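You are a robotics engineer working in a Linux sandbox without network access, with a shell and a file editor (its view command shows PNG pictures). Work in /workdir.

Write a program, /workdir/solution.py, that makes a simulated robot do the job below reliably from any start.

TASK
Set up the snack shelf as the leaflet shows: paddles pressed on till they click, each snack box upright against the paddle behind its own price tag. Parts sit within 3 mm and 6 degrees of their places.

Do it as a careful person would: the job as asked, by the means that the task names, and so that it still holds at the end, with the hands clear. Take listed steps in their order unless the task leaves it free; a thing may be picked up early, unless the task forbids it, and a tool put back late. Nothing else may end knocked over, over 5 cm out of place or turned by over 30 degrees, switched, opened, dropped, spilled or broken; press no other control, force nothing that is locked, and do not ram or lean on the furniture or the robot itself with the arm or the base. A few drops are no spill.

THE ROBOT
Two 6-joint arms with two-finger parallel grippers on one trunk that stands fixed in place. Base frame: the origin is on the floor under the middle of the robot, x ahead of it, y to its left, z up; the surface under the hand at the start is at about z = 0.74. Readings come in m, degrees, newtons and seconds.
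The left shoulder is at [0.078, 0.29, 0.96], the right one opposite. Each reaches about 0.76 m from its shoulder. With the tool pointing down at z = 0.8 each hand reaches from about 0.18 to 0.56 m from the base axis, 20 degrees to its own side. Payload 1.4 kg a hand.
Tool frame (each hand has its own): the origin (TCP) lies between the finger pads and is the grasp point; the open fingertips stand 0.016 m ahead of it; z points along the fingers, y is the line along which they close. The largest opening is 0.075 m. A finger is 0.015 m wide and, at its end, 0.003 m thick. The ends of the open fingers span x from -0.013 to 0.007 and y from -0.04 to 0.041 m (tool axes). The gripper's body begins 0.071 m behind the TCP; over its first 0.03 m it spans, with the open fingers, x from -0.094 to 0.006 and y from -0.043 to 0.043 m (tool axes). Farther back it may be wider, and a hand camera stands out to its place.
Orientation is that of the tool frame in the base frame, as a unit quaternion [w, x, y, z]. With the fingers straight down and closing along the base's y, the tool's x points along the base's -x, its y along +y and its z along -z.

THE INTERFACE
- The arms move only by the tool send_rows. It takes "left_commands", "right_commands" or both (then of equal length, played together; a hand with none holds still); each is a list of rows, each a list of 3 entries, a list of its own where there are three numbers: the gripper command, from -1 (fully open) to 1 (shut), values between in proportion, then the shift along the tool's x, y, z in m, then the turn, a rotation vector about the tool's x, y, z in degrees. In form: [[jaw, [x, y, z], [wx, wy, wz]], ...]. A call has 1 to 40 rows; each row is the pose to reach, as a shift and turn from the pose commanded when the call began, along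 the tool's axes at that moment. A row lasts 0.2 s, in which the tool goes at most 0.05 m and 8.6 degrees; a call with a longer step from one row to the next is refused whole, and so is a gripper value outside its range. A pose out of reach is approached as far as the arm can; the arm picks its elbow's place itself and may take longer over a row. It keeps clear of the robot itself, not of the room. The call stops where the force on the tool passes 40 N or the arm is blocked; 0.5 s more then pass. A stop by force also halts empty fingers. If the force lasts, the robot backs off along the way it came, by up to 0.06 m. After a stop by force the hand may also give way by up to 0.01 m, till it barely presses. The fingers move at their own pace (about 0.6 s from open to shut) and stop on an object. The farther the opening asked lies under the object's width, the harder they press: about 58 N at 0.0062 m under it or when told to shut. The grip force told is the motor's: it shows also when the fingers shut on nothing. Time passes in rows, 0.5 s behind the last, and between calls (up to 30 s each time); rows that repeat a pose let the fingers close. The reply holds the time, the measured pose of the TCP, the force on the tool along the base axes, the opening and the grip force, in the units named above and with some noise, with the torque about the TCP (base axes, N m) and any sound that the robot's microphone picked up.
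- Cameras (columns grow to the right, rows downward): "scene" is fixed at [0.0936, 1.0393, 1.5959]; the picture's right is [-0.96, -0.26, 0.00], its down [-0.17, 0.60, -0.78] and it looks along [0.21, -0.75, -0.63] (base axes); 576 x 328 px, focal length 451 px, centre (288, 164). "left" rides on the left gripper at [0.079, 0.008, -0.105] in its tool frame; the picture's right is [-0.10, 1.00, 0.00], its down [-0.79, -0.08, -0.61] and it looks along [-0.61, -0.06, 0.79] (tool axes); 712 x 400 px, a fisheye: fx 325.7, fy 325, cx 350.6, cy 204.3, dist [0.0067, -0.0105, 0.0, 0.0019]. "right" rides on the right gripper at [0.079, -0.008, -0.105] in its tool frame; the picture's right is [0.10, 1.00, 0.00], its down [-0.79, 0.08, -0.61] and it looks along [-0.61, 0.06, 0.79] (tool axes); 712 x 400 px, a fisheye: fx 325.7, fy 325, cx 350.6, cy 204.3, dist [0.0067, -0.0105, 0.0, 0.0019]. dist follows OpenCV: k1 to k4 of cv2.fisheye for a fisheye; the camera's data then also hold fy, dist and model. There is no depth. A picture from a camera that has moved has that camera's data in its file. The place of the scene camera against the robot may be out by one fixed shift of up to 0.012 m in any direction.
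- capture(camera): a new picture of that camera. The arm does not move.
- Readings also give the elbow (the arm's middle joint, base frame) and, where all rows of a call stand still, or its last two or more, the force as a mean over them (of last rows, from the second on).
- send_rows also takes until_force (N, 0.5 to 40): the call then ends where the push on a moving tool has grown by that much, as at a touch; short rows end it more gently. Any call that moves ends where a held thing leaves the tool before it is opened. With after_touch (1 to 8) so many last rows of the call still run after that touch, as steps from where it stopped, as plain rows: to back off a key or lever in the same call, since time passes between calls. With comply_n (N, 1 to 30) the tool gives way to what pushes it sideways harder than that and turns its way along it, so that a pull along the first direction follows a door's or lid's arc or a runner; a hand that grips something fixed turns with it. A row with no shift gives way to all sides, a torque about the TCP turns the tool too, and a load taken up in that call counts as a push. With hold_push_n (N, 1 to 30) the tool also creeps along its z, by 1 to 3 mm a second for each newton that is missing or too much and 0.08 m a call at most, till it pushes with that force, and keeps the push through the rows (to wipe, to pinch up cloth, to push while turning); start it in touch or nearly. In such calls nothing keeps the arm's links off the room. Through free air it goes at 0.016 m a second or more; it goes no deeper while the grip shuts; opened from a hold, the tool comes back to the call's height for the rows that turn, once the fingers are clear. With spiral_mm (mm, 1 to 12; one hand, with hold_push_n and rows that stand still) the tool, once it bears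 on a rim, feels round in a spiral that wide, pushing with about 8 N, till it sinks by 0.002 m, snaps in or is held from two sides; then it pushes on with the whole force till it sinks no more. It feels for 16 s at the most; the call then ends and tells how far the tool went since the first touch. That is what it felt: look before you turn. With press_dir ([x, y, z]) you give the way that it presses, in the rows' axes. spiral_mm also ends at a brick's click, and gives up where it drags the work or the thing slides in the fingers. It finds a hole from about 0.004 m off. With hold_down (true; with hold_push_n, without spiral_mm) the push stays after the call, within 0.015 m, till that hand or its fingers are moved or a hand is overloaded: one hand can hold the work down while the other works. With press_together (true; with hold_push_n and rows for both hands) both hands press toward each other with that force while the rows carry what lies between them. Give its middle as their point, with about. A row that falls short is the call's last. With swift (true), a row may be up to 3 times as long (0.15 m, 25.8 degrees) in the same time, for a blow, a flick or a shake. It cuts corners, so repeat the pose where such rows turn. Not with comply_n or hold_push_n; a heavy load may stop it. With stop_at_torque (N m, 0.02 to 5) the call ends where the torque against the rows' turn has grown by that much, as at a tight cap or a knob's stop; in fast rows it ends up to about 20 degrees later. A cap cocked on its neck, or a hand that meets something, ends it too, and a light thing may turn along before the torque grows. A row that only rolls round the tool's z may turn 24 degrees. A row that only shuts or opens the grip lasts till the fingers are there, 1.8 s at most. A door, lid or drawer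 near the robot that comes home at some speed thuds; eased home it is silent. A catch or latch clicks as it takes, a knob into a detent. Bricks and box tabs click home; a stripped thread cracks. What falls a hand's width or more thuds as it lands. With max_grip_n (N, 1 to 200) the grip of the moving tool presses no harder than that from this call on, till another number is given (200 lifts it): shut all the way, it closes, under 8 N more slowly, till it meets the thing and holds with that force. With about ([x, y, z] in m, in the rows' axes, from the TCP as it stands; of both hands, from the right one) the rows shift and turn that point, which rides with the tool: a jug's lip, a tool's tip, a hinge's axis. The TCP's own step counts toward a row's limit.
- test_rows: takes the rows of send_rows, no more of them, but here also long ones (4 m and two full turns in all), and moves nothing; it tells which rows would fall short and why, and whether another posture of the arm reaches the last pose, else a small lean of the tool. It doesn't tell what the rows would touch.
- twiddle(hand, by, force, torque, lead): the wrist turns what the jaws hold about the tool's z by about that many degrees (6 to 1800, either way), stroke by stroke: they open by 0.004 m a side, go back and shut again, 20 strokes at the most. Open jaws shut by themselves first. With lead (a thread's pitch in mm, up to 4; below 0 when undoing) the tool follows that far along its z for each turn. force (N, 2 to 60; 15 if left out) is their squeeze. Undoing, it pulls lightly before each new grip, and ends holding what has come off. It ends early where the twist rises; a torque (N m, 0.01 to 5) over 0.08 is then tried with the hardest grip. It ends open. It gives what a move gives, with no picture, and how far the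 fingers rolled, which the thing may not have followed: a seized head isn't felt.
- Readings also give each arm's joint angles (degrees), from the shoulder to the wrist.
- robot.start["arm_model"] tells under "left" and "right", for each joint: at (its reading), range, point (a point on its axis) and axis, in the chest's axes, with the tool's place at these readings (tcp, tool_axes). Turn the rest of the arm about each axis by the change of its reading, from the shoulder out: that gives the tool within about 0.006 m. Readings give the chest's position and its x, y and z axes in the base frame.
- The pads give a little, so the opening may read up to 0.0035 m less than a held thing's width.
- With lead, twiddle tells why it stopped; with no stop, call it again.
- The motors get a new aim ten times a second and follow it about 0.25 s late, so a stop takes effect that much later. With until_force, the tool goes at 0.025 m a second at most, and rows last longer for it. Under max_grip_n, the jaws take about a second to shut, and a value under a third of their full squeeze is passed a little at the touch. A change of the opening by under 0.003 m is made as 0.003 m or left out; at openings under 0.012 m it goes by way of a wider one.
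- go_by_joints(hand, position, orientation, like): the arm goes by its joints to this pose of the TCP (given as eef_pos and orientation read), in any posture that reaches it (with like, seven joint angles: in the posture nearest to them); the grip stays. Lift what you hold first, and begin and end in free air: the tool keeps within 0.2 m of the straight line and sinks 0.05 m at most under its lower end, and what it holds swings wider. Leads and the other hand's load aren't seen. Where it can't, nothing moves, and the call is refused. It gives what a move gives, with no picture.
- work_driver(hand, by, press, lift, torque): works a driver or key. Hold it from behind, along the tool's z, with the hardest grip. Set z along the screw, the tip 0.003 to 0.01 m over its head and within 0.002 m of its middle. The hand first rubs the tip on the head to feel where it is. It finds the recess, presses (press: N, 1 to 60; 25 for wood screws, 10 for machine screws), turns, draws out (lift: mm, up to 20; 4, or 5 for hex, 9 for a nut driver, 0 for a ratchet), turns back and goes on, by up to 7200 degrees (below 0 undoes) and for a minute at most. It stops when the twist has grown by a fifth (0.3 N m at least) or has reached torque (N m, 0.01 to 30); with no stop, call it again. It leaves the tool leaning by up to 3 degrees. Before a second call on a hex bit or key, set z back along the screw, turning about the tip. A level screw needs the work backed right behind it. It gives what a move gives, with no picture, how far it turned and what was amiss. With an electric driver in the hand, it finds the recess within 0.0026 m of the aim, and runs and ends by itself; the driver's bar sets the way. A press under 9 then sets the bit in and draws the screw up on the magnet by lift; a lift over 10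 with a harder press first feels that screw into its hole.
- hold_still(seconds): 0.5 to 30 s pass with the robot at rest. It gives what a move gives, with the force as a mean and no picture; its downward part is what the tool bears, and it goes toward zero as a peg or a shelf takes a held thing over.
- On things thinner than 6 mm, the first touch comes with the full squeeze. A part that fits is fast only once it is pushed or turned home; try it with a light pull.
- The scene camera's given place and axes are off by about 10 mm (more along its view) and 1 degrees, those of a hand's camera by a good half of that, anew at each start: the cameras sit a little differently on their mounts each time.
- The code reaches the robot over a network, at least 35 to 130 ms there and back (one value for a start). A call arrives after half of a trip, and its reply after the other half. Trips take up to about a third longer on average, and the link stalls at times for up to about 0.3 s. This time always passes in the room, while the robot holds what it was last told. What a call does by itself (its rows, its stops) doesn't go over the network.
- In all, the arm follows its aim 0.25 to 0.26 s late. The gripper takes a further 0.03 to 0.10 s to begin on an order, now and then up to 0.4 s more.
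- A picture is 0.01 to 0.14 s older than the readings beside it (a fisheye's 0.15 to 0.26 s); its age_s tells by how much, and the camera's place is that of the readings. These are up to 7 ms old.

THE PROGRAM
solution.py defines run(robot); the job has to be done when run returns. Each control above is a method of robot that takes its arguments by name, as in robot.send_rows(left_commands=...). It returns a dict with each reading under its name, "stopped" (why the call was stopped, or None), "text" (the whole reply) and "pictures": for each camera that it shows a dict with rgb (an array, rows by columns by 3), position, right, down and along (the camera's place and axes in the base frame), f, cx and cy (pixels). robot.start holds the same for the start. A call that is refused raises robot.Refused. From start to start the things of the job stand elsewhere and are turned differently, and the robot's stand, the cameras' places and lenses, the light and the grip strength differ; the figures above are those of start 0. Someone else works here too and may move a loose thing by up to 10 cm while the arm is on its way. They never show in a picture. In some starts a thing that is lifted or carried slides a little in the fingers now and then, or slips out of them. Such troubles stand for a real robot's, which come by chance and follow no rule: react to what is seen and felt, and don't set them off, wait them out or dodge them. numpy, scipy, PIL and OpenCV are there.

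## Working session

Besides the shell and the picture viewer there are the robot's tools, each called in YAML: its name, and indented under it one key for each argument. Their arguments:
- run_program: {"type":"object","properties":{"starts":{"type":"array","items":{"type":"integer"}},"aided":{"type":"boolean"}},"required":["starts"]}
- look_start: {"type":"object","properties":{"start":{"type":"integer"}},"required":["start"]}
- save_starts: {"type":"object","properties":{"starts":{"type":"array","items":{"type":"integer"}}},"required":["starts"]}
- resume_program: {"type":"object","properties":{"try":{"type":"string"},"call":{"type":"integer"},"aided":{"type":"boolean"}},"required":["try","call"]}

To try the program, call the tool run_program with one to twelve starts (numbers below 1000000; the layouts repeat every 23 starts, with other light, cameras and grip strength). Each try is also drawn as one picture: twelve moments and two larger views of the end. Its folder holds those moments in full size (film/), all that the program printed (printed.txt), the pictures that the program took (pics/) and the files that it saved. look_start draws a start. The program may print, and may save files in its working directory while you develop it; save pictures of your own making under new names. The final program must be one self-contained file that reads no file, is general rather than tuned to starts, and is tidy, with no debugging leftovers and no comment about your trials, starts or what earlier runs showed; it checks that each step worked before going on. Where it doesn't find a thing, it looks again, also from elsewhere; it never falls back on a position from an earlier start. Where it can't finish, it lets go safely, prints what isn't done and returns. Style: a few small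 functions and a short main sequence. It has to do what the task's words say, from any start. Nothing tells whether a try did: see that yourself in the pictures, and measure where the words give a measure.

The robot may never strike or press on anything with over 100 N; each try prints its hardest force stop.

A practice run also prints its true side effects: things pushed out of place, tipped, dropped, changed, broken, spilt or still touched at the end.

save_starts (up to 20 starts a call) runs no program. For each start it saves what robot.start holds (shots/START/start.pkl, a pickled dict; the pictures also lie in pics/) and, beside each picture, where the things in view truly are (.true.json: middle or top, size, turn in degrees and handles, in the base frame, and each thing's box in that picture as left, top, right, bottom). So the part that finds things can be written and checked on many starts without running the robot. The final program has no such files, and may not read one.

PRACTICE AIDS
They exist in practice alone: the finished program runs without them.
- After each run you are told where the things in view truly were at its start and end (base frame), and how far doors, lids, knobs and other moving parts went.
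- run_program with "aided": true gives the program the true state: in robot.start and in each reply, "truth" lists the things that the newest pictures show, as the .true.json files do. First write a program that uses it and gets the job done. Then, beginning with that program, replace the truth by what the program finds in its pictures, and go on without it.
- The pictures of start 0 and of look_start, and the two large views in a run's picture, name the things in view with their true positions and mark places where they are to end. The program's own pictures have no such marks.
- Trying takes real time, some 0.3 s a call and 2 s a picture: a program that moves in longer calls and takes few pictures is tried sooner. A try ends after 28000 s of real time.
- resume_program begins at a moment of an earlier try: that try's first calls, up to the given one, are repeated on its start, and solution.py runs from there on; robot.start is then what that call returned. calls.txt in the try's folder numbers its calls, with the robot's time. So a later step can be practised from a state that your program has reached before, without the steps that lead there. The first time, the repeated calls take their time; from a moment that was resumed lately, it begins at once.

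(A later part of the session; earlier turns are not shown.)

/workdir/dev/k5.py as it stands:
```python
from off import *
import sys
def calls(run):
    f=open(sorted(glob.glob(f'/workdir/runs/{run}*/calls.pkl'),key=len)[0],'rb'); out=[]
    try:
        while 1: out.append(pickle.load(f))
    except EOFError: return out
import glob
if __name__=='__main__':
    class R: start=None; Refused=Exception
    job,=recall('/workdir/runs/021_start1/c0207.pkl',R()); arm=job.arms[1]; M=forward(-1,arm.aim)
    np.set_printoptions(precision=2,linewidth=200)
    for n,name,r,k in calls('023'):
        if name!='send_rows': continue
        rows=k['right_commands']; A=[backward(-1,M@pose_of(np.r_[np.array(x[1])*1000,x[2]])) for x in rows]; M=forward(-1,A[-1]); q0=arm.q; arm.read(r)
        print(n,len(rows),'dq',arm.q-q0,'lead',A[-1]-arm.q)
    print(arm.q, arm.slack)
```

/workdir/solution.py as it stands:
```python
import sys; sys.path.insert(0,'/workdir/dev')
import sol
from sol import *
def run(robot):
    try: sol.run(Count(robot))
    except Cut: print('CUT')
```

```bash
cd /workdir; cat src/f_arm.py src/e_find.py
```

```text
# ---------------------------------------------------------------- keeping clear

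TRUNK = (-300, 162, -700, 700, 0, 188)


class Obstacles:
    """Upright columns round boxes; since they reach down to the table, what clears them also does so higher up."""

    def __init__(self, solids):
        frames, halves, tops = [], [], []
        for pose, boxes in solids:
            axis = pose[:3, abs(pose[2, :3]).argmin()]
            frame = flat(*pose[:2, 3], np.degrees(np.arctan2(axis[1], axis[0])))
            for box in boxes:
                corners = carry(inv(frame) @ pose, grid(*box))
                low, high = corners.min(0), corners.max(0)
                frames.append(inv(frame @ move(*(low + high)[:2] / 2)))
                halves.append((high - low)[:2] / 2)
                tops.append(high[2])
        self.frames, self.halves, self.tops = np.array(frames), np.array(halves), np.array(tops)

    def distance(self, points, pick=slice(None)):
        frames = self.frames[pick]
        aside = abs(np.einsum('...j,kij->...ki', points[..., :2], frames[:, :2, :2], optimize=True) + frames[:, :2, 3]) - self.halves[pick]
        above = points[..., 2:] - self.tops[pick]
        return np.sqrt((np.maximum(aside, 0) ** 2).sum(-1) + np.maximum(above, 0) ** 2) + np.minimum(np.maximum(aside.max(-1), above), 0)

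    def clearance(self, poses, balls):
        """The least distance of the balls from the columns and the table, for each pose."""
        points = carry(poses, balls[..., :3])
        middles = points.mean(-2)
        near = (self.distance(middles) < norm(points - middles[..., None, :], axis=-1).max() + 60).any(0)
        apart = self.distance(points, near).min(-1, initial=1000)
        return (np.minimum(apart, points[..., 2]) - balls[..., 3]).min(-1)


def solids_round(arm, but):
    """All that the arm must keep clear of: the things, the trunk, and the other arm where it is parked."""
    parked = (0, 340, *sorted((-arm.side * 360, -arm.side * 700)), 0, 500)
    return arm.world.solids(np.eye(4), but) + [(np.eye(4), np.reshape([TRUNK, parked], (-1, 3, 2)))]


# ---------------------------------------------------------------- moving

# How far the aim has to lead a joint against its friction, when it turns down and when it turns up.
SLACK = np.array([[-.6, -2.1, -1.25, -1.1, -1, -.85], [.6, 1.35, .9, 1.05, 1.05, .85]])
PLAY = np.array([.22, .3, .35, .35, .4, .5])  # turning a joint back by less than this does more harm than good
RUN_UP = np.array([.6, .8, .9, .9, .9, .9])
STIFFNESS = np.radians([80, 80, 80, 10, 10, 10])  # N m for each degree of lead
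BEND = np.array([0, -.49, 1, -.51, 0, 0])  # bends a stretched elbow and leaves the tool about where it is


class Missing(Exception):
    """A thing is not where it was thought to be."""


class Arm(Linkage):
    def __init__(self, robot, world, name):
        super().__init__(world, name, robot.start)
        self.robot, self.slack, self.opening, self.held, self.squeeze = robot, SLACK.copy(), 75, None, 200
        self.way, self.reply, self.clicked, self.grasp = np.zeros(6), robot.start, False, 0

    def angles(self):
        """The joint readings less what the links give under the motors' push."""
        return self.q + self.errors[GIVE] * np.clip(self.aim - self.q, -2, 2)

    def relax(self):
        self.way = np.zeros(6)
        self.send([self.angles()] * 2)

    def take_in(self, reply):
        before, self.reply = self.q, reply
        self.clicked |= any(word in str(reply.get('heard')) for word in ('snap', 'click'))
        self.read(reply)
        self.drift(self.q - before)

    def resume(self):
        """Sets the commanded pose to the aim outright, which rows, being relative, cannot do."""
        self.aim = self.aim.clip(LOW, HIGH)
        tool = forward(self.side, self.aim)
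        with contextlib.suppress(self.robot.Refused):
            self.take_in(self.robot.go_by_joints(
                hand=self.name, position=((tool[:3, 3] + [0, 0, TABLE]) / 1000).tolist(),
                orientation=np.roll(Rotation.from_matrix(tool[:3, :3]).as_quat(), 1).tolist(), like=np.insert(self.aim, 2, 0).tolist()))

    def send(self, aims):
        """Runs through these joint aims; tells whether it got to their end."""
        rows = [self.aim]
        for aim in np.clip(aims, LOW, HIGH):
            poses = forward(self.side, np.linspace(rows[-1], aim, 9))
            steps = step_of(inv(poses[:-1]) @ poses[1:]) * 8
            count = int(max(norm(steps[:, :3], axis=1).max() / 46, norm(steps[:, 3:], axis=1).max() / 8)) + 1
            rows += list(np.linspace(rows[-1], aim, count + 1)[1:])
        for first in range(1, len(rows), 40):
            some = np.array(rows[first:first + 40])
            steps = step_of(inv(forward(self.side, self.aim)) @ forward(self.side, some))
            commands = [[1 - self.opening / 37.5, (step[:3] / 1000).tolist(), step[3:].tolist()] for step in steps]
            self.take_in(self.robot.send_rows(**{self.name + '_commands': commands}, max_grip_n=self.squeeze))
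            self.aim = some[-1]
            if self.reply['stopped'] or 'out of reach' in self.reply['text']:
                self.way, self.aim = np.zeros(6), self.q
                for arm in self.world.members[:2]:
                    arm.resume()
                self.check_grip()
                return False
        return True

    def check_grip(self):
        if self.held and self.gap < self.grasp - 1:
            self.grasp = 0
            self.set_fingers(0, self.squeeze)
            self.grasp = self.gap
            if self.gap < 1:
                part, self.held = self.held, None
                raise Missing(part)

    def follow(self, path, free=False, pace=.7):
        """Moves through these joint readings, leading each joint by its friction; in free air it learns that anew.

        The wrist lags more than the other joints, so it turns by only pace a row.
        """
        aims, run, start = [], np.zeros(6), self.angles()
        for end in [q for a, b in zip([start, *path], path) for q in np.linspace(a, b, int(abs(b - a)[3:5].max() / pace) + 2)[1:]]:
            way = np.where(abs(end - start) > PLAY, np.sign(end - start), self.way)
            lead = np.where(way > 0, self.slack[1], self.slack[0]) * abs(way)
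            aims += [start + lead] * int((way != self.way).any()) + [end + lead]
            run, self.way = run * (way == self.way) + way * (end - start), way
            start = np.where(way * (end - start) > 0, end, start)
        done, miss = self.send(aims + aims[-1:]), self.angles() - end
        if done and free and abs(miss).max() < 1.2:
            share = np.where(self.way == [[-1], [1]], .4, .25) * (run > .8 * RUN_UP) * ((BEND == 0) | (end[2] > 50))
            self.slack = (self.slack - share * miss.clip(-.6, .6)).clip(SLACK - .9, SLACK + .9)
        if done and free and abs(miss).max() > 1.8: log('EVENT miss', miss)  # DEV
        log('   moved', miss * 10, self.way, end[2], self.reply[self.name + '_wrist_force'])
        return done

    def joints_along(self, tools):
        """Joint readings for these poses; where the wrist is at a limit, the tool leans rather than miss the point."""
        leaning = self.poses_at(self.joints_for(tools).clip(LOW + 2, HIGH - [1.5, 1.5, 1.5, 4, 1.5, 1.5]))
        leaning[..., 3] = tools[..., 3]
        q = self.joints_for(leaning)
        return (q + np.maximum(30 - q[..., 2:3], 0) * BEND).clip(LOW + 2, HIGH - 1.5)

    def slide(self, tools, pace=12):
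        """Moves on straight lines through these poses, by pace a row."""
        path = [self.pose()]
        for tool in tools:
            way = step_of(inv(path[-1]) @ tool)
            count = int(max(norm(way[:3]), norm(way[3:])) / pace) + 1
            path += list(path[-1] @ pose_of(np.linspace(0 * way, way, count + 1)[1:]))
        return self.follow(self.joints_along(np.array(path[1:])))

    def lift(self, height, pace=12):
        return self.slide([move(z=height) @ self.pose()], pace)

    def room_at(self, tools):
        """Degrees to spare at these poses, by the readings and in truth."""
        q = self.joints_for(tools)
        return np.minimum(room(q), room(q + self.errors[OFFSET]) + 1)

    def bringing(self, pose):
        """The tool's pose at which the held part has this pose."""
        return pose @ inv(self.held.local)

    def balls(self):
        load = carry(self.held.local, self.held.shape.points[::6]) if self.held else np.zeros((0, 3))
        return np.vstack([hand_balls(self.side, max(self.gap, self.opening)), np.pad(load, ((0, 0), (0, 1)))])

    def travel(self, tool):
        """Goes up, across and down, on the lowest way that keeps well clear."""
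        start, balls, obstacles, ways = self.pose(), self.balls(), Obstacles(solids_round(self, self.held)), []
        for extra in (-1000, 0, 25, 50, 80, 120, 170):
            top = max(start[2, 3], tool[2, 3]) + extra
            up, down = [self.joints_along(move(z=np.linspace(0, max(top - end[2, 3], 0), 5)) @ end) for end in (start, tool)]
            across = np.linspace(up[-1], down[-1], 30)
            clear = obstacles.clearance(self.poses_at(across), balls)
            wanted = np.minimum(22, np.minimum(*[clear[end] + norm(across - across[end], axis=1) for end in (0, -1)]) - 2)
            rise, sink = [*up[1:], up[-1]] * int(top > start[2, 3]), [down[-1], *down[:0:-1]] * int(top > tool[2, 3])
            between = list(np.linspace(up[-1], down[-1], int(abs(down[-1] - up[-1])[2] / 10) + 2)[1:-1])
            ways.append((min(0, (clear - wanted).min()) - max(extra, 0) / 100, rise + between + sink + [down[0]]))
            if (clear > wanted).all():
                break
        *path, goal = [self.angles(), *max(ways, key=lambda way: way[0])[1]]
        back = path[-1] - goal
        easing = [goal + back * left / abs(back).max() for left in (2.5, .8) if abs(back).max() > 1.5 * left]
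        return self.follow(path[1:] + easing + [goal], free=True, pace=np.inf)

    def settle(self, tool, onward):
        """Comes to the pose with every joint turning the way it will go on turning toward the next pose."""
        goal, then = self.joints_along(np.array([tool, onward]))
        way = np.where(abs(then - goal) > .2, np.sign(then - goal), 1)
        back = goal - way * np.maximum(abs(then - goal) * 9 / norm((onward - tool)[:3, 3]), RUN_UP)
        first = np.where(way * (self.angles() - back) > 0, np.minimum(way * back, way * self.angles() - PLAY - .05) * way, back)
        rows = int(norm((tool - self.pose())[:3, 3]) / 12) + 2
        return self.follow([*np.linspace(self.angles(), first, rows)[1:], first, *np.linspace(first, goal, 4)[1:]], free=True)

    def lead_for(self, force):
        """The lead of the joints at which the held part's foot pushes with this force."""
        places = (self.poses_at(self.angles() + np.eye(7, 6, -1) * .01) @ self.held.local)[:, :3, 3]
        return np.degrees((places[1:] - places[0]) @ force) / 10 / STIFFNESS

    def guide(self, poses, forces):
        """Takes the held part through these poses, pushing with these forces where it meets something."""
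        q = self.joints_along(self.bringing(np.array(poses)))
        return self.slide(self.poses_at(q + [self.lead_for(force) for force in forces]), 2.5)

    def press(self, force):
        """Pushes the held part straight down and eases off again; tells whether something clicked."""
        forces = [*np.linspace(3, force, 5), *[force] * 3, *np.linspace(force, 3, 5), 2, 2]
        self.way = np.zeros(6)
        self.send(self.angles() + np.outer(forces, self.lead_for([0, 0, -1])))
        return self.clicked

    def set_fingers(self, opening, squeeze=200):
        self.opening, self.squeeze = opening, squeeze
        self.send([self.aim] * 3)

    def look(self, close_up=False):
        return Picture(self, self.robot.capture(camera=self.name)['pictures'][self.name], close_up)


# ---------------------------------------------------------------- finding things

CELL = 4
XS, YS = np.arange(140, 880, CELL), np.arange(-720, 780, CELL)
CELLS = grid(XS, YS, [0])


class Chart:
    """What some pictures show over the table's cells, apart from the things that are known already."""

    def __init__(self, pictures, known=()):
        self.views = []
        for picture in pictures:
            view = inv(picture.camera())
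            hulls = [corners for thing in known for corners in carry(view @ thing.pose(), thing.shape.corners)]
            self.views.append((picture, view, picture.free & picture.outside(hulls)))

    def sights(self, points):
        """For each picture, the pixels of the points and how well it shows them."""
        for picture, view, open_ in self.views:
            local = carry(view, points)
            where = picture.at(picture.project(local))
            yield picture, where, open_[where] * ramp(norm(local, axis=-1), 620, 280)

    def evidence(self, height, colour):
        """For each cell, how far the pictures speak for that colour at that height, from -1 to 1."""
        total, weights = 0, .5
        for picture, where, weight in self.sights(CELLS + [0, 0, height]):
            fits = picture.colours()
            total, weights = total + weight * (fits[(*where, colour)] / 255 - fits[(*where, BARE)] / 255), weights + weight
        return (total / weights).reshape(len(XS), len(YS)).astype(np.float32)

    def ridges(self, height):
        """For each cell, the level edge that the pictures agree on at that height: its strength, and its direction doubled."""
        total, weights = 0, .5
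        for (picture, where, weight), (_, view, _) in zip(self.sights(CELLS + [0, 0, height]), self.views):
            pixels = picture.project(carry(view, CELLS + [0, 0, height])).reshape(len(XS), len(YS), 2) @ [1, 1j]
            field = picture.edges(3)[where].astype(np.float32) @ [1, 1j]
            x, y = [(slope.ravel() * np.sqrt(field).conj()).real for slope in np.gradient(pixels)]
            total, weights = total - weight * abs(field) * (x + 1j * y) ** 2 / (x * x + y * y + 1e-9), weights + weight
        return (total / weights).reshape(len(XS), len(YS))

    def table(self):
        """The cells within the outline of the bare table."""
        bare = self.evidence(0, GLARE) - 2 * self.evidence(0, NONE) > .45
        bare = cv2.morphologyEx(bare.astype(np.uint8), cv2.MORPH_OPEN, np.ones((5, 5)))
        patches = sorted(cv2.findContours(bare, cv2.RETR_EXTERNAL, cv2.CHAIN_APPROX_SIMPLE)[0], key=cv2.contourArea)
        large = [patch for patch in patches if cv2.contourArea(patch) > .2 * cv2.contourArea(patches[-1])]
        return cv2.dilate(cv2.fillConvexPoly(0 * bare, cv2.convexHull(np.vstack(large)), 1), np.ones((7, 7))) if large else 1

    def best_pictures(self, thing):
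        points = carry(thing.pose(), thing.shape.points[::5])
        shown = [(weight.mean(), picture) for picture, _, weight in self.sights(points)]
        return [picture for weight, picture in sorted(shown, key=lambda pair: -pair[0]) if weight > .08]

    def candidates(self, kind, rest, levels, count):
        """The likeliest poses by its colours and its top edges, each with its merit."""
        reach = int(norm(carry(rest, kind.shape.corners)[..., :2], axis=-1).max() + 14) // CELL
        patch, yaws = grid(*[np.arange(-reach, reach + 1) * CELL] * 2, [0]), np.arange(0, 360 / len(kind.turns), 10)
        merit = np.zeros((len(yaws), len(XS), len(YS)), np.float32)
        for height, colour in levels.items():
            evidence = self.evidence(height, colour)
            evidence -= cv2.morphologyEx(evidence.clip(0), cv2.MORPH_OPEN, np.ones([reach * 8 // 5] * 2))  # patches too large
            for k, yaw in enumerate(yaws):
                depth = depth_in(carry(inv(turn(2, yaw) @ rest), patch + [0, 0, height]), kind.shape.boxes).max(1)
                inside, around = ramp(depth, -3, 0), (depth < -6) & (depth > -14)
                kernel = (inside / inside.sum() - .5 * around / around.sum()).reshape(2 * reach + 1, -1)
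                merit[k] += cv2.filter2D(evidence, -1, kernel, borderType=cv2.BORDER_CONSTANT) / len(levels)
        points, along = carry(rest, kind.shape.points), kind.shape.along @ rest[:3, :3].T
        top = (points[:, 2] > points[:, 2].max() - .5) & (abs(along[:, 2]) < .1)
        ridges = self.ridges(points[:, 2].max())
        for k, yaw in enumerate(yaws):
            kernel, spin = np.zeros((2 * reach + 1,) * 2, complex), np.exp(1j * np.radians(yaw))
            cells = np.rint(carry(turn(2, yaw), points[top])[:, :2] / CELL).astype(int) + reach
            np.add.at(kernel, tuple(cells.T), (spin * (along[top] @ [1, 1j, 0])) ** 2 / top.sum())
            for part in np.real, np.imag:
                merit[k] += .4 * cv2.filter2D(part(ridges), -1, part(kernel), borderType=cv2.BORDER_CONSTANT)
        merit *= np.maximum(self.table(), .4 * (kind is LEAFLET))
        untried, apart = merit.copy(), max(5, reach // 4)
        for _ in range(count):
            k, i, j = np.unravel_index(untried.argmax(), merit.shape)
            if merit[k, i, j] > .15:
                yield flat(XS[i], YS[j], yaws[k]) @ rest, merit[k, i, j]
            untried[np.arange(k - 3, k + 4) % len(yaws), max(i - apart, 0):i + apart + 1, max(j - apart, 0):j + apart + 1] = 0
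            untried[:, max(i - 20, 0):i + 21, max(j - 20, 0):j + 21] *= .9


def confirm(world, thing, chart, tries, benefit=0.):
    """Fits the thing to its best pictures; tells how much of its outline they bear out."""
    matched, amount = 11 * benefit, 11
    for picture in chart.best_pictures(thing)[:4]:
        picture.arm.drift(30)
        fit = world.measure(picture, thing, .75 if thing.kind is SHELF else .55, tries)
        matched, amount = matched + fit.support * fit.amount, amount + fit.amount - .6 * fit.dazzled
    return matched / amount


def try_pose(world, thing, pose, chart, tries, fallen):
    spread = 12 if thing.kind is SHELF else 6
    thing.known = True
    thing.put(None, pose, np.array([spread, spread, 5 * fallen, 6 * fallen, 6 * fallen, 7]) + .1)
    return confirm(world, thing, chart, tries)


def belong(*kinds):
    """Whether one of the two is a holder that the other stands in."""
    return {*kinds} in [{RACK, DIVIDER}] + [{BLOCK, tag} for tag in TAGS]


def overlaps(world, thing):
    points = carry(thing.pose(), thing.shape.points)
    others = [other for other in world.things if other is not thing and other.bearer is not thing and not belong(thing.kind, other.kind)]
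    depths = [depth_in(carry(inv(other.pose()), points), other.shape.boxes).max(1) for other in others]
    return any((depth > 1.5).mean() > .08 or (depth > -2.5).mean() > .35 for depth in depths)


def find(world, things, pictures, effort, fallen=False):
    """Looks for things of one kind in the pictures and enters those that it finds in the world."""
    kind, state, trials = things[0].kind, world.state(), []
    chart = Chart(pictures, [thing for thing in world.things if thing.kind is kind or not (fallen or belong(kind, thing.kind))])
    guesses = [(thing.local, .5) for thing in things if thing.bearer is None and thing.local[0, 3]]
    for rest, levels in kind.falls if fallen else kind.rests:
        guesses += chart.candidates(kind, rest, levels, effort * (1 + len(things)))
    for pose, merit in guesses:
        support = try_pose(world, things[0], pose, chart, 1, fallen)
        trials.append((support + .4 * merit, support, pose))
        log('   ',kind.name,things[0].pose()[:3,3],round(yaw_of(things[0].pose())),round(merit,2),round(support,2))
        world.restore(state)
    missing = list(things)
    for merit, support, pose in sorted(trials, key=lambda trial: -trial[0]):
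        if missing and support > .55 and merit > .75:
            state = world.state()
            if try_pose(world, missing[0], pose, chart, 3, fallen) > (.72 if kind is SHELF else .62) and not overlaps(world, missing[0]):
                missing[0].note=(round(merit,2),round(support,2))  # DEV
                missing.pop(0)
            else:
                world.restore(state)
    return not missing
```

```bash
cd /workdir; cat src/b_shape.py src/c_see.py
```

```text
# ---------------------------------------------------------------- what the things look like

NONE, BARE, GLARE, DARK, LIGHT, BLACK, GREY, WHITE, WOOD, ORANGE, YELLOW, RED, GREEN = range(13)


def rect(a0, a1, b0, b1):
    return [(a0, b0), (a1, b0), (a1, b1), (a0, b1)]


def arc(a, b, radius, angles):
    return [(a + radius * np.cos(t), b + radius * np.sin(t)) for t in np.radians(angles)]


def prism(outline, low, high, colour, axis=2, crease=0., rounding=.5):
    """Edges as (start, end, one face's normal, the other's, (colour, weight as a crease, rounding))."""
    corners = np.array(outline, float)
    sides = np.roll(corners, -1, 0) - corners
    normals = np.insert(unit(sides[:, ::-1] * [1, -1]), axis, 0, 1)
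    up, look, edges = np.eye(3)[axis], (colour, crease, rounding), []
    for i, (a, b) in enumerate(zip(np.insert(corners, axis, 0, 1), np.insert(corners + sides, axis, 0, 1))):
        edges += [(a + up * low, b + up * low, normals[i], -up, look),
                  (a + up * high, b + up * high, normals[i], up, look),
                  (a + up * low, a + up * high, normals[i], normals[i - 1], look)]
    return edges


def block(box, colour, **more):
    return prism(rect(*box[:4]), *box[4:], colour, **more)


def mark(outline, level, colour, axis=2, side=1):
    """The outline of a hole or a print on a face."""
    return [(a, b, out, np.eye(3)[axis] * side, (colour, -1, 0))
            for a, b, out, _, _ in prism(outline, level, level, colour, axis)[::3]]


class Shape:
    """Solid boxes, and points along the edges that a camera can see."""

    def __init__(self, boxes, edges, spacing=2.5):
        self.boxes = np.array(boxes, float).reshape(-1, 3, 2)
        self.corners = np.array([grid(*box) for box in self.boxes])
        edges = np.array(edges, float)
        counts = np.maximum(1, norm(edges[:, 1] - edges[:, 0], axis=1) // spacing).astype(int)
        start, end, first, second, look = np.repeat(edges, counts, 0).transpose(1, 0, 2)
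        points = start + (end - start) * np.concatenate([(np.arange(n) + .5) / n for n in counts])[:, None]
        a, b, c = [depth_in(points + .2 * way, self.boxes).max(1) > 0
                   for way in (first - second, second - first, first + second)]
        real = (look[:, 1] < 0) | ~((a | b) & ~c | a & b)
        self.points, self.along = points[real], unit(end - start)[real]
        self.first, self.second = first[real], second[real]
        self.colour, self.crease, self.rounding = look[real, 0].astype(int), look[real, 1], look[real, 2]

    def outline(self, eye, pick=slice(None)):
        """Edge points as seen from eye: where they are, the way out of the thing, weight and colour."""
        points, first, second, crease = self.points[pick], self.first[pick], self.second[pick], self.crease[pick]
        sight = unit(eye[..., None, :] - points)
        one, two, painted = (sight * first).sum(-1), (sight * second).sum(-1), crease < 0
        corner = np.where(painted[:, None], first, first + second)
        out = unit(np.cross(self.along[pick], sight))
        out *= np.sign((out * corner).sum(-1, keepdims=True))
        rim = (one * two < 0) & ~painted
        weight = np.where(painted, two > .25, np.where(rim, 1, (one > 0) * crease))
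        points = points + self.rounding[pick, None] * np.where(rim[..., None], out - corner, -.3 * corner)
        return points, out, weight, self.colour[pick] * (rim | painted)


def depth_in(points, boxes):
    """How deep each point lies in each box; negative outside."""
    return np.minimum(points[..., None, :] - boxes[..., 0], boxes[..., 1] - points[..., None, :]).min(-1)


LANES, GUIDES = (-90, 0, 90), (-45, 45)


def shelf_shape():
    boxes = [(-136.85, 136.85, *rest) for rest in [(-94, 93.8, 2.4, 12.5), (-94, -79.8, 2.4, 30), (89.6, 93.8, 2.4, 70)]]
    boxes += [(-136.85, -133.8, -79.8, 89.6, 2.4, 39.9), (133.8, 136.85, -79.8, 89.6, 2.4, 39.9)]
    edges = [edge for box in boxes for edge in block(box, NONE)]
    for x, rest in itertools.product(GUIDES, [(82.7, 89.6, 12.5, 49), (-79.8, -72.4, 12.5, 33.4)]):
        boxes.append((x - 5.22, x + 5.22, *rest))
        edges += [edge for edge in block(boxes[-1], DARK, rounding=0) if edge[0][0] == edge[1][0]]
    for x in LANES:
        edges += mark(rect(x - 25.64, x + 25.64, -89.53, -84.53), 30, DARK)  # the tag's slot
        edges += mark(rect(x - 12.1, x + 12.1, 11.9, 26.9), -94, LIGHT, 1, -1)  # the lane's label
        for y in -57, 35:  # the pins
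            edges += prism(arc(x, y, 4.2, range(0, 360, 45)), 12.5, 15, NONE, rounding=0)
    return Shape(boxes, edges)


def track_shape():
    body, tongue = (-21, 21, -80, 80, 0, 13.5), (-10.3, 10.3, 59.5, 69, 12.5, 30)
    edges = block(body, DARK, rounding=.6) + block(tongue, ORANGE, rounding=1)
    for y in -62.2, 30.4:  # the holes
        edges += mark(arc(0, y, 4.9, range(0, 360, 36)), 13.5, DARK)
    for x in 10.75, -13.27:  # the stripes
        edges += mark(rect(x, x + 2.52, -78, 50.6), 13.5, LIGHT)
    return Shape([body, tongue], edges)


def paddle_shape():
    plate, socket = (-27, 27, -13, -8.7, 0, 75), (-16.5, 16.5, -9.7, 13, 0, 24)
    return Shape([plate, socket], block(plate, WHITE, rounding=1) + block(socket, WHITE, crease=.5, rounding=1))


def divider_shape():
    outline = [(-84, 0), (84, 0)] + arc(70, 48, 14, (0, 30, 60, 90)) + arc(-70, 48, 14, (90, 120, 150, 180))
    return Shape([(-1.5, 1.5, -84, 84, 0, 54), (-1.5, 1.5, -76, 76, 0, 62)], prism(outline, -1.5, 1.5, WHITE, 0))


def leaflet_shape(half=212, depth=162, height=281):
    lean = move(z=2) @ turn(0, np.degrees(np.arctan2(height, depth)))
    edges = [(*carry(lean, np.array([a, b])), lean[:3, :3] @ out, lean[:3, :3] @ face, look)
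             for a, b, out, face, look in mark(rect(-half, half, 0, np.hypot(depth, height)), 0, WHITE)]
    return Shape([(-half, half, depth * t, depth + 10, 0, height * t) for t in np.linspace(.04, 1, 9)], edges, 6)


def plain_shape(colour, *boxes, **more):
    return Shape(boxes, [edge for box in boxes for edge in block(box, colour, **more)])


def grips(axis, width, points, spare, cost=0):
    """Ways to close on this width along an axis of a thing, from all sides: (tool pose, width, opening, cost)."""
    across = [turn(2, 90), np.eye(4), turn(0, 90)][axis]
    return [(move(*point) @ across @ turn(2, flip) @ turn(1, tilt) @ move(-2, 0, -8), width, min(75, width + spare), cost)
            for point in points for flip in (0, 180) for tilt in np.arange(0, 360, 7.5)]


class Kind:
    """A kind of thing: its shape, the ways it rests with the colour at some heights, and the ways to grip it.

    Falls are the ways it may come to lie after a mishap: pitch, roll and height above the table.
    """

    def __init__(self, name, shape, rests, ways=(), force=0, turns=(0,), falls=()):
        self.name, self.shape, self.rests, self.force, self.turns = name, shape, rests, force, turn(2, turns)
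        self.falls = [self.fallen(turn(0, pitch) @ turn(1, roll), height) for pitch, roll, height in falls]
        if ways:
            self.grips, self.widths, self.openings, self.costs = map(np.array, zip(*ways))

    def fallen(self, tipped, height):
        rest, points = move(z=height - carry(tipped, self.shape.corners)[..., 2].min()) @ tipped, self.shape.points
        return rest, {carry(rest, points[abs(points[:, 2] - level) < 7])[:, 2].mean(): colour for level, colour in self.rests[0][1].items()}


UPRIGHT, FACE_DOWN = np.eye(4), move(0, 37.5, 13) @ turn(0, 90)
COLOURS = {'yellow': YELLOW, 'red': RED, 'green': GREEN}
SHELF = Kind('shelf', shelf_shape(), [(UPRIGHT, {8: GREY}), (UPRIGHT, {8: NONE})])
LEAFLET = Kind('leaflet', leaflet_shape(), [(UPRIGHT, {8: WHITE})])
RACK = Kind('rack', plain_shape(WOOD, (-35, 35, -60, 60, 0, 4), (-35, 35, -60, -42, 0, 20), (-35, 35, 42, 60, 0, 20), rounding=1),
            [(UPRIGHT, {3: WOOD, 18: WOOD})], turns=(0, 180))
BLOCK = Kind('tag block', plain_shape(WOOD, (-34, 34, -48, 48, 0, 14), rounding=1), [(UPRIGHT, {12: WOOD})], turns=(0, 180))
HOLDERS = RACK, BLOCK
TRACK = Kind('track', track_shape(), [(UPRIGHT, {10: BLACK, 24: ORANGE})],
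             [way for y in (-60, -35, -12, 12, 35, 60) for way in grips(0, 42, [(0, y, 11)], 18, (y / 50) ** 2)]
             + grips(1, 9, [(0, 64, 27.5)], 14, 4), 200,
             falls=np.r_[grid((-24, -10, 0, 10, 24), [0], (0, 13, 28)), grid([0], (-90, -35, 35, 90), (0, 13))])
PADDLE = Kind('paddle', paddle_shape(), [(UPRIGHT, {12: WHITE, 40: WHITE, 66: WHITE}), (FACE_DOWN, {3: WHITE, 20: WHITE})],
              grips(0, 54, [(0, -11, 40), (0, -11, 58)], 18) + grips(0, 54, [(0, -11, 66)], 9, 1.5) + grips(1, 4, [(0, -11, 58)], 20)
              + grips(0, 33, [(0, 3, 12)], 16, .5) + grips(2, 24, [(0, 4, 12)], 20, 1), 200,
              falls=grid((0, 20, 35, 50, 65, 80, -113), [0], (0, 20)))
DIVIDER = Kind('divider', divider_shape(), [(move(z=4), {38: WHITE, 58: WHITE})],
               [way for y in (-60, -30, 0, 30, 60) for way in grips(0, 3, [(0, y, 46)], 20, (y / 45) ** 2)]
               + grips(0, 3, [(0, y, 49) for y in (-42, -25, 25, 42)], 10, 3), 200, (0, 180))
TAGS = [Kind(name + ' tag', plain_shape(colour, (-25, 25, -2, 2, 0, 34)), [(move(z=4), {22: colour, 33: colour})],
             grips(0, 50, [(0, 0, 29)], 18) + grips(1, 4, [(0, 0, 29)], 16, 3), 20, (0, 180)) for name, colour in COLOURS.items()]
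BOXES = [Kind(name + ' box', plain_shape(colour, (-33, 33, -18, 18, 0, 95), crease=.5, rounding=.7), [(UPRIGHT, {60: colour, 90: colour})],
              grips(0, 66, [(0, 0, 74)], 9) + grips(1, 36, [(0, 0, 87)], 16, 1), 10, (0, 180)) for name, colour in COLOURS.items()]


# ---------------------------------------------------------------- pictures

class Picture:
    """A hand camera's picture, with the arm's readings at that moment."""

    def __init__(self, arm, shot, close_up=False):
        self.arm, self.q, self.aim, self.gap, self.close_up = arm, arm.q, arm.aim, arm.gap, close_up
        self.focal, self.centre = np.array([shot['f'], shot['fy']]), np.array([shot['cx'], shot['cy']])
        self.dist, self.rgb = shot['dist'], shot['rgb']
        self.forget()

    def forget(self):
        rows, columns = np.indices(self.rgb.shape[:2])
        self.frame = np.hypot(columns - self.centre[0], rows - self.centre[1]) < 337
        self.frame[:4] = self.frame[-4:] = False
        self.maps, self.free = {}, self.frame & self.beside_hand()

    def camera(self, change=None):
        return self.arm.pose(change, self) @ self.arm.mount(change)

    def project(self, points):
        radius = np.hypot(points[..., 0], points[..., 1]) + 1e-9
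        angle = np.arctan2(radius, points[..., 2])
        bent = angle * np.polyval([*self.dist[::-1], 1], angle * angle)
        return points[..., :2] * (bent / radius)[..., None] * self.focal + self.centre

    def beside_hand(self):
        half, view = self.gap / 2, inv(self.arm.mount())
        parts = [[(7, 0, 16), (7, 3, 16), (-3, 0, 16), (7, 0, -20), (7, 10.5, -20), (-35, 0, -20)],
                 [(7, 0, -20), (7, 10.5, -20), (-35, 0, -20), (7, 0, -57), (7, 25, -57), (-80, 0, -57)],
                 grid((-90, 8), (-half, 25), (-55, -72))]
        return self.outside([carry(view, (np.array(part) + [0, half, 0]) * [1, side, 1]) for part in parts for side in (-1, 1)])

    def outside(self, hulls):
        """The pixels beside the convex bodies with these corners, given in the camera's frame."""
        mask = np.ones(self.rgb.shape[:2], np.uint8)
        for corners in hulls:
            dense = np.linspace(corners[:, None], corners[None], 5).reshape(-1, 3)
            if (dense[:, 2] > 0).any():
                cv2.fillConvexPoly(mask, cv2.convexHull(self.project(dense[dense[:, 2] > 0]).astype(np.int32)), 0)
        return cv2.erode(mask, np.ones((7, 7))) > 0

    def cached(self, key, make):
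        if key not in self.maps:
            self.maps[key] = make()
        return self.maps[key]

    def smooth(self):
        return self.cached('smooth', lambda: cv2.GaussianBlur(self.rgb.astype(np.float32), (0, 0), .6))

    def edges(self, blur):
        """Edge strength and direction (as a doubled angle), spread over blur pixels."""
        def sharp():
            image = np.log(cv2.GaussianBlur(self.rgb.astype(np.float32), (0, 0), 1) + 25)
            x, y = cv2.Sobel(image, -1, 1, 0, scale=1 / 8), cv2.Sobel(image, -1, 0, 1, scale=1 / 8)
            xx, yy, xy = (x * x).mean(2), (y * y).mean(2), (x * y).mean(2)
            size = np.maximum(np.sqrt(xx + yy) - .004, 0)
            return np.dstack([xx - yy, 2 * xy]) * (size / (size + .015) / (xx + yy + 1e-9) * self.free)[..., None]
        return self.cached(('edges', blur), lambda: (cv2.GaussianBlur(self.cached('sharp', sharp), (0, 0), blur)
                                                     * max(1, blur / 1.5)).astype(np.float16))

    def colours(self):
        """For each pixel and each colour of the job, how well it fits, from 0 to 255."""
        def make():
            red, green, blue = np.moveaxis(np.log(cv2.GaussianBlur(self.smooth(), (0, 0), .7) + 12) - self.arm.table_colour, -1, 0)
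            light, warm, leafy = (red + green + blue) / 3, red - blue, green - (red + blue) / 2
            hue, vivid = np.degrees(np.arctan2(leafy, warm)), np.hypot(warm, 3 * leafy)
            bare, pale = ramp(warm + .03 * light, .08, .02) * ramp(vivid, .3, .15), light + 2.2 * (warm - .12)
            glare = np.maximum(ramp(self.smooth()[..., 2], 246, 253), bare * ramp(self.smooth()[..., 0], 248, 254))
            bare, plain = bare * (1 - glare), (1 - bare) * (1 - glare) * ramp(vivid, .48, .34)
            fits = [0 * light, bare, glare, ramp(light, .3, -2.2), ramp(light, -2.2, .3), plain * ramp(light, -.4, -1.1),
                    plain * ramp(light, -1.4, -.8) * ramp(pale, .3, -.05), plain * ramp(pale, -.7, 0),
                    ramp(vivid, .22, .36) * ramp(vivid, .9, .7) * ramp(abs(hue - 5), 10, 4),
                    ramp(vivid, .6, 1.5) * ramp(abs(hue - 4), 14, 7), ramp(vivid, .4, 1.1) * ramp(abs(hue - 16), 10, 5),
                    ramp(vivid, .2, .9) * ramp(abs(hue + 18), 18, 8), ramp(vivid, .3, .9) * ramp(abs(hue - 55), 42, 28)]
            return (np.dstack(fits) * 255).astype(np.uint8)
        return self.cached('colours', make)

    def at(self, pixels):
        height, width = self.free.shape
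        pixels = np.rint(pixels).astype(int)
        return pixels[..., 1].clip(0, height - 1), pixels[..., 0].clip(0, width - 1)

    def tint(self, pixels, colour, lenient=False):
        """How well the pixels fit the colour; if lenient, glare may pass for white."""
        where = self.at(pixels)
        return self.colours()[(*where, colour)] / 255 + lenient * (colour == WHITE) * self.colours()[(*where, GLARE)] / 255

    def lines(self, M, points, along, out):
        """Pixels of edge points, the outward normals there, and the pixels per mm of edge."""
        pixels, ahead, aside = [self.project(carry(M, p)) for p in (points, points + .1 * along, points + .1 * out)]
        normal = unit(ahead - pixels)[..., ::-1] * [-1, 1]
        return pixels, normal * np.sign(((aside - pixels) * normal).sum(-1, keepdims=True)), norm(ahead - pixels, axis=-1) * 10

    def response(self, pixels, normal, colour, blur):
        """How much the picture looks like the edges drawn at these pixels."""
        field, x, y = self.edges(blur)[self.at(pixels)], normal[..., 0], normal[..., 1]
        inner, outer = self.tint(pixels - (blur + .5) * normal, colour, True), self.tint(pixels + (blur + .5) * normal, colour)
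        return field[..., 0] * (x * x - y * y) + field[..., 1] * 2 * x * y + np.clip(inner - outer, -.4, .6)

    def nearest_edges(self, pixels, normal, colour, reverse, spread):
        """Offset to the nearest fitting edge along each normal, and its strength; reverse weighs those of reversed colours."""
        offsets = np.arange(-int(5 * spread + 5), int(5 * spread + 5) + 1) / 2
        probes = pixels[:, None] + normal[:, None] * offsets[:, None]
        rows = [(probes + normal[:, None, ::-1] * [k, -k]).astype(np.float32) for k in (-1.5, 0, 1.5)]
        profile = sum(cv2.remap(self.smooth(), row, None, cv2.INTER_CUBIC) for row in rows) / 3
        slope = np.sqrt(((profile[:, 2:] - profile[:, :-2]) ** 2).mean(-1))
        fitting = self.tint(probes[:, :-4], colour[:, None], True) - self.tint(probes[:, 4:], colour[:, None]) > -.02
        a, b, c, offsets = slope[:, :-2], slope[:, 1:-1], slope[:, 2:], offsets[2:-2]
        strength = np.maximum(b - 1.5, 0) * (b >= a) * (b > c)
        strength *= np.where(fitting, 1, reverse[:, None]) / (strength + 4)
        best = np.arange(len(b)), (strength * np.exp(-.5 * (offsets / spread) ** 2)).argmax(1)
        a, b, c = a[best], b[best], c[best]
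        return offsets[best[1]] + .25 * (a - c) / np.minimum(a - 2 * b + c, -1e-6) * (strength[best] > 0), strength[best]


def hidden(points, eye, solids):
    """Which points lie behind one of the solids (pairs of pose and boxes), seen from eye."""
    views = inv(np.array([pose for pose, boxes in solids for _ in boxes]))
    boxes = np.concatenate([boxes for _, boxes in solids])[:, None]
    start = carry(views, points)
    rate = 1 / (carry(views, eye[None]) - start + 1e-9)
    a, b = (boxes[..., 0] + .3 - start) * rate, (boxes[..., 1] - .3 - start) * rate
    enter, leave = np.minimum(a, b).max(-1), np.maximum(a, b).min(-1)
    return ((enter < leave) & (leave > 0) & (enter < 1)).any(0)


class Fit:
    """Fits a shape's pose in the camera's frame to the edges of a picture, from a guess and its covariance."""

    def __init__(self, picture, shape, guess, doubt, others, seed):
        self.picture, self.shape, self.guess, self.doubt, self.others = picture, shape, guess, doubt, others
        self.pose, self.support, self.amount, self.dazzled, self.spread, self.surprise = guess, 0, 0, 0, 0, 0
        if self.choose_points():
            self.spread = np.sqrt(np.median(((self.slopes() @ doubt) * self.slopes()).sum(1)))
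            if self.spread > 1:
                self.pose = guess @ pose_of(self.scatter(np.random.default_rng(seed)))
            if self.choose_points():
                self.polish()

    def choose_points(self):
        picture, shape, eye = self.picture, self.shape, inv(self.pose)[:3, 3]
        points, out, weight, colour = shape.outline(eye)
        pixels, _, scale = picture.lines(self.pose, points, shape.along, out)
        before_hand = (carry(picture.arm.mount() @ self.pose, points)[:, 0] > 10) & picture.frame[picture.at(pixels)]
        seen = np.flatnonzero((weight > 0) & (picture.free[picture.at(pixels)] | before_hand))
        if len(seen):
            seen = seen[~hidden(carry(self.pose, shape.points[seen]), np.zeros(3), [(self.pose, shape.boxes)] + self.others)]
        self.seen, self.edge, self.colour = seen, (points[seen], shape.along[seen], out[seen]), colour[seen]
        self.weight = (weight * np.minimum(1, scale / 1.6))[seen]
        return self.weight.sum() > 8

    def slopes(self):
        """How far each edge point moves along its normal, for each component of a step."""
        pixels, normal, _ = self.picture.lines(self.pose, *self.edge)
        moved = self.picture.project(carry(self.pose @ pose_of(np.eye(6) * .01), self.edge[0]))
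        return ((moved - pixels) * normal).sum(-1).T * 100

    def scatter(self, rng):
        """The best step among ever closer random trials."""
        mean, scatter = np.zeros(6), self.doubt * 2
        few = rng.permutation(len(self.seen))[:150]
        _, normal, _ = self.picture.lines(self.pose, *[part[few] for part in self.edge])
        for blur in np.repeat([b for b in (8, 4, 2, 1) if b < 1.1 * self.spread], 3):
            steps = rng.multivariate_normal(mean, scatter, 250)
            pixels = self.picture.project(carry(self.guess @ pose_of(steps), self.edge[0][few]))
            merit = self.picture.response(pixels, normal, self.colour[few], blur) @ self.weight[few]
            merit -= .3 * (steps @ inv(self.doubt) * steps).sum(1)
            best = steps[np.argsort(-merit)[:25]]
            mean, scatter = best.mean(0), np.cov(best.T) * 1.3 + scatter * .12
        return mean

    def polish(self):
        reverse = .4 * (self.shape.crease[self.seen] >= 0) * self.picture.close_up
        for spread in 2, 1.5, 1, 1:
            pixels, normal, _ = self.picture.lines(self.pose, *self.edge)
            offset, strength = self.picture.nearest_edges(pixels, normal, self.colour, reverse, spread)
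            slopes, so_far, step = self.slopes(), step_of(inv(self.guess) @ self.pose), np.zeros(6)
            for _ in range(4):
                weight = self.weight * strength / (1 + ((offset - slopes @ step) / (.7 * spread)) ** 2) ** 2
                self.sureness, pull = slopes.T @ (slopes * weight[:, None]), slopes.T @ (weight * offset)
                step = np.linalg.solve(self.sureness + inv(self.doubt), pull - inv(self.doubt) @ so_far)
            self.pose, self.pull = self.pose @ pose_of(step), pull - self.sureness @ step
        self.matched = (strength > .1) & (abs(offset - slopes @ step) < 1)
        self.amount = self.weight.sum()
        self.support = self.weight @ self.matched / self.amount
        self.dazzled = self.weight @ (~self.matched & (self.picture.smooth()[self.picture.at(pixels)].min(-1) > 243))
        self.surprise = np.sqrt((so_far + step) @ inv(self.doubt) @ (so_far + step))

    def share(self):
        """How much of the outline is there, leaving out what glare hides; with little to see, the guess stands."""
        return (self.support * self.amount + 6) / (self.amount - self.dazzled + 6)
```

```bash
cd /workdir; cat dev/ed.py | head -30; cat dev/t9.py; cat build.py 2>/dev/null || cat dev/build.py; cat dev/x6.py; cat dev/tail.py
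```

```text
def sub(path,*pairs):
    path='/workdir/src/'+path; s=open(path).read()
    for a,b in pairs:
        assert s.count(a)==1,(path,a,s.count(a))
        s=s.replace(a,b)
    open(path,'w').write(s)
def between(path,a,b,new):
    path='/workdir/src/'+path; s=open(path).read(); i=s.index(a); j=s.index(b,i) if b else len(s)
    open(path,'w').write(s[:i]+new+s[j:])
from k5 import *
import os
def shot_of(run,call):
    d='/workdir/runs/'+run; caps=[int(l.split()[0]) for l in open(d+'/calls.txt') if l.strip().endswith('capture')]
    P=sorted((p for p in glob.glob(d+'/pics/*.png') if '/000_' not in p),key=lambda p:int(os.path.basename(p).split('_')[0])); p=P[caps.index(call)]
    cam=os.path.basename(p).split('_')[1][:-4]
    return {**pickle.load(open(d+'/start.pkl','rb'))['pictures'][cam],'rgb':cv2.imread(p)[:,:,::-1].copy()}
class R: start=None; Refused=Exception
import glob,sys,os
src=''.join(open(f).read() for f in sorted(glob.glob('/workdir/src/[a-z]_*.py')))+open('/workdir/dev/tail.py').read()
if not os.path.exists('/workdir/dev/sol.py') or open('/workdir/dev/sol.py').read()!=src: open('/workdir/dev/sol.py','w').write(src)
if __name__=='__main__': open('/workdir/solution.py','w').write("import sys; sys.path.insert(0,'/workdir/dev')\nimport sol\nfrom sol import *\n"+open(sys.argv[1]).read())
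def run(robot):
    try: sol.run(Count(robot))
    except Cut: print('CUT')


# ================================================================ DEV
import pickle, time, os
np.set_printoptions(precision=1, suppress=True, linewidth=190)
class Dev: w=1; limit=900; secs=3000; t0=None; calls=0; pic=None; fits=[]; n=0; obs=[]; f=None; truth=None
def yaw_of(M): return np.degrees(np.arctan2(M[..., 1, 0], M[..., 0, 0]))
def log(*a):
    if Dev.f: print(f'[{Dev.calls}]', *[round(float(x),2) if isinstance(x,(float,np.floating)) else x for x in a], file=Dev.f, flush=True)
def force(arm): return np.array(arm.reply[arm.name+'_wrist_force']), [l for l in arm.reply['text'].split('\n') if 'sound' in l.lower() or 'click' in l]
def overlay(p,fits):
    im=cv2.resize(p.rgb,None,fx=2,fy=2,interpolation=cv2.INTER_CUBIC)
    for F in fits:
        if hasattr(F,'matched'):
            for u,m in zip(p.project(carry(F.pose,F.edge[0])),F.matched): cv2.circle(im,tuple(np.round((u+.5)*32-8).astype(int).tolist()),16,(0,255,0) if m else (255,0,0),-1,cv2.LINE_AA,4)
    return im
def note(p,t,F):
    if not Dev.f: return
    if p is not Dev.pic: Dev.pic,Dev.fits=p,[]
    Dev.fits.append(F); cv2.imwrite(f'o{Dev.calls:04}.jpg',overlay(p,Dev.fits)[:,:,::-1],[1,80])
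    log('    fit',t.kind.name,f'{F.support:.2f} n{F.amount:.0f} s{F.surprise:.1f}')
    pickle.dump((Dev.calls,t.kind.name,t.bearer is p.arm,p.arm.name,p.gap,p.arm.mount(),p.arm.table_colour,p.focal,p.centre,p.dist,F.guess,F.doubt,F.others,F.pose,F.support),open('obs.pkl','ab'))
def show_stock(job,pictures):
    if not Dev.f: return
    for k,ts in job.stock.items():
        for t in ts: log('STOCK',k.name,*((t.pose()[:3,3],round(yaw_of(t.pose())),np.array(t.note)*100) if t in job.world.things else ['MISSING']))
    for a in job.arms: log('ERR',a.errors[OFFSET],a.errors[SAG],a.errors[GIVE],a.errors[BASE],a.errors[MOUNT])
class P(pickle.Pickler):
    def persistent_id(s,o): return 'robot' if isinstance(o,Count) else ('kind',o.name) if isinstance(o,Kind) and o in STOCK else None
def checkpoint(*state):
    if not Dev.f: return
    for a in state[0].arms: a.reply={k:v for k,v in a.reply.items() if k!='pictures'}
    P(open(f'c{Dev.calls:04}.pkl','wb')).dump(state); log('CHECKPOINT')
def recall(path,robot):
    class U(pickle.Unpickler):
        def persistent_load(s,i): return robot if i=='robot' else [k for k in STOCK if k.name==i[1]][0]
        def find_class(s,m,n): return globals()[n] if n in globals() and not m.startswith('numpy') else super().find_class(m,n)
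    Dev.calls=int(path[-8:-4]); return U(open(path,'rb')).load()
class Cut(BaseException): pass
class Count:
    def __init__(s,r): s._r,s.start,s.Refused=r,r.start,r.Refused; Dev.f=open('log.txt','w'); pickle.dump(r.start,open('start.pkl','wb'))
    def __getattr__(s,n):
        def g(**k):
            Dev.t0=Dev.t0 or time.time()
            if Dev.calls>=Dev.limit or time.time()-Dev.t0>Dev.secs: log('CUT OFF'); raise Cut()
            Dev.calls+=1; r=getattr(s._r,n)(**k); Dev.truth=r.get('truth') or Dev.truth
            pickle.dump((Dev.calls,n,{a:b for a,b in r.items() if a not in('pictures','text')},{a:b for a,b in k.items()}),open('calls.pkl','ab'))
            t=[l for l in r['text'].split('\n') if not l.startswith(('left_','right_','time_s','chest','left joints allow','right joints allow','stops so far')) and l.strip() and n!='capture']
            if t: log('      text',' / '.join(t)[:260])
            return r
        return g
NAMES={'shelf':'shelf','track':'track','paddle':'paddle','divider':'lane divider','tag block':'tag block','rack':'rack','leaflet':'leaflet'}
def truth_of(t):
    if not Dev.truth: return None
    n=t.kind.name.split(); T=[x for x in Dev.truth if (NAMES[t.kind.name] in x['name'] and (n[0]!='shelf' or 'leaflet' not in x['name']) if t.kind.name in NAMES else n[0] in x['name'] and n[1] in x['name'])]
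    c=t.shape.corners.reshape(-1,3); c=(c.min(0)+c.max(0))/2*[1,1,1]
    if t.kind is SHELF: c[2]=35
    p=carry(t.pose(),c[None])[0]; T=[x for x in T if 'centre' in x]
    if not T: return None
    x=min(T,key=lambda x:norm(np.array(x['centre'])*1000-[0,0,TABLE]-p))
    return np.r_[np.array(x['centre'])*1000-[0,0,TABLE]-p,(x['yaw']-yaw_of(t.pose())+90)%180-90,x['tilt']-np.degrees(np.arccos(np.clip(t.pose()[2,2],-1,1)))]
def compare(arm,targets):
    if not Dev.f: return
    for t in dict.fromkeys([*targets,arm.held]):
        e=truth_of(t) if t else None
        if e is not None: log('    true',t.kind.name,np.round(e).astype(int),*(['slip',round(t.slip(),1)] if t is arm.held else []))
```

```bash
cd /workdir; cat dev/final.py; cat rs; cat sm; cat lg; cat dev/ev.py
```

```text
"""writes the self-contained solution.py from src/, without the dev lines"""
import glob,re,ast,sys
out=[]
for l in ''.join(open(f).read() for f in sorted(glob.glob('/workdir/src/[a-z]_*.py'))).split('\n'):
    if l.endswith('# KEEP'): l=re.sub(r'note\(picture, thing, (.*)\)  # KEEP',r'\1',l)
    elif l.endswith('# DEV') or re.match(r'\s*(log|note|checkpoint|show_stock|compare)\(',l): continue
    out.append(l)
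src='\n'.join(out); ast.parse(src)
assert not re.search(r'\b(log|note|checkpoint|show_stock|compare)\(',src.replace('np.log(','')) and 'Dev' not in src
open(sys.argv[1] if len(sys.argv)>1 else '/workdir/solution.py','w').write(src); print(len(out),'lines')
#!/bin/bash
# rs RUN CALL FIRST LAST MORE : solution.py resumes from a checkpoint
cd /workdir; printf "PATH='/workdir/runs/$1/c%04d.pkl'; FIRST,LAST,MORE=$3,$4,$5\n" $2 | cat - dev/x7.py > dev/x8.py; dev/py build.py x8.py
#!/usr/bin/env python3
"""compact story of runs: sm RUNGLOB"""
import sys,glob,re
for d in sorted(sum([glob.glob(f'/workdir/runs/{a}' if '_' in a else f'/workdir/runs/{a}_*') for a in sys.argv[1:]],[])):
    out=[]; n=0
    for l in open(d+'/log.txt'):
        m=re.match(r'\[(\d+)\] +(.*)',l)
        if not m: continue
        n,t=int(m[1]),m[2]
        if t.startswith('PLAN'):
            p=re.match(r'PLAN (.*?) ([\d.]+) (left|right) (\S+) to (.*)',t); w=p[1].split()
            nm=w[0][:2] if len(w)==1 else w[0][0]+w[1][0].upper()
            out.append(f'{n}>' if p[4]=='False' else f'| {n}:{nm}{p[3][0].upper()}{p[4]}'+(f'({float(p[2]):.0f})' if float(p[2])>12 else ''))
        elif t.startswith('seen'): out[-1]+='s'
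        elif t.startswith('hover'): out[-1]+='h'
        elif t.startswith('MISSING'): out.append(f'!!{n}:'+t)
        elif t.startswith('LOOK'): out.append(f'LOOK{n}')
        elif t.startswith('STOCK') and 'MISSING' in t: out.append('-'+t[6:-8])
        elif t.startswith('STEP'): out.append('\n   ' if t.split()[2]=='0' else f'UNDONE{t.split()[2]}')
        elif t.startswith('CUT'): out.append('CUT')
        elif t.startswith('text'):
            if 'snap' in t or 'click' in t: out[-1:]=[''.join(out[-1:])+'*']
            elif 'out of reach' in t: out.append(f'<{n} reach>')
            else: out.append(f'<{n} {t[5:70]}>')
        elif t.startswith('EVENT'): out.append(f'<{n} {t[6:]}>')
    print(d.split('/')[-1],' '.join(out),f'end{n}')
#!/bin/bash
# lg RUN [from] [to] [exclude]
d=$(ls -d /workdir/runs/$1* | head -1)
awk -v a=${2:-0} -v b=${3:-99999} '{n=substr($1,2)+0; if(n>=a&&n<=b) print}' $d/log.txt | grep -v '^\[[0-9]*\]     [a-z]* *[a-z]* *\[' | grep -Ev "${4:-CHECKP}" | sed 's/array(//g; s/, \[\])//; s/  */ /g' | cut -c1-200
"""final places in the shelf's frame, from the truth logged in aided runs"""
from k5 import *
def score(T):
    S=[t for t in T if t['name']=='spare snack shelf'][0]; out=[]
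    want=lambda t:{'pusher track':(LANES,5,27.5),'lane divider':(GUIDES,5,43.5),'pusher paddle':(LANES,66.3,63.5)}.get(t['name']) or \
      ([LANES[['yellow','red','green'].index(t['name'].split()[0])]],*((-87,35) if 'tag' in t['name'] else (35.3,73.5)))
    P=[t for t in T if t['name'].split()[0] in('pusher','lane','yellow','red','green')]
    best=None
    for dx,dy,da in grid([-.4,0,.4],[-.4,0,.4],[-.4,-.2,0,.2,.4]):
        M=inv(flat(S['centre'][0]*1000+dx,S['centre'][1]*1000+dy,S['yaw']+da)); E=[]
        for t in P:
            p=carry(M,np.array([t['centre']])*1000-[0,0,740])[0]; xs,y,z=want(t); x=min(xs,key=lambda x:abs(x-p[0])); E.append([*(p-[x,y,z]),(t['yaw']-S['yaw']+90)%180-90,t['tilt']])
        E=np.array(E); c=sum(min(norm(e[:2]),2)**2 for e,t in zip(E,P) if 'box' not in t['name'])
        if best is None or c<best[0]: best=c,E
    for t,e in zip(P,best[1]):
        if 'box' in t['name'] or norm(e[:3])>1.9 or abs(e[3:]).max()>2: out.append(f"{t['name'].split()[0][:3]}{t['name'].split()[-1][:3]}({e[0]:.1f} {e[1]:.1f} {e[2]:.1f} {e[3]:.0f} {e[4]:.0f})")
    return len(P),' '.join(out)
if __name__=='__main__':
  for d in sorted(glob.glob(f'/workdir/runs/{sys.argv[1]}*')):
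    T=[]
    for c in calls(d.split('/')[-1])[-12:]:
        t=c[2].get('truth') or []
        if any(x['name']=='spare snack shelf' for x in t): T=t
    print(d.split('/')[-1],*score(T))
```

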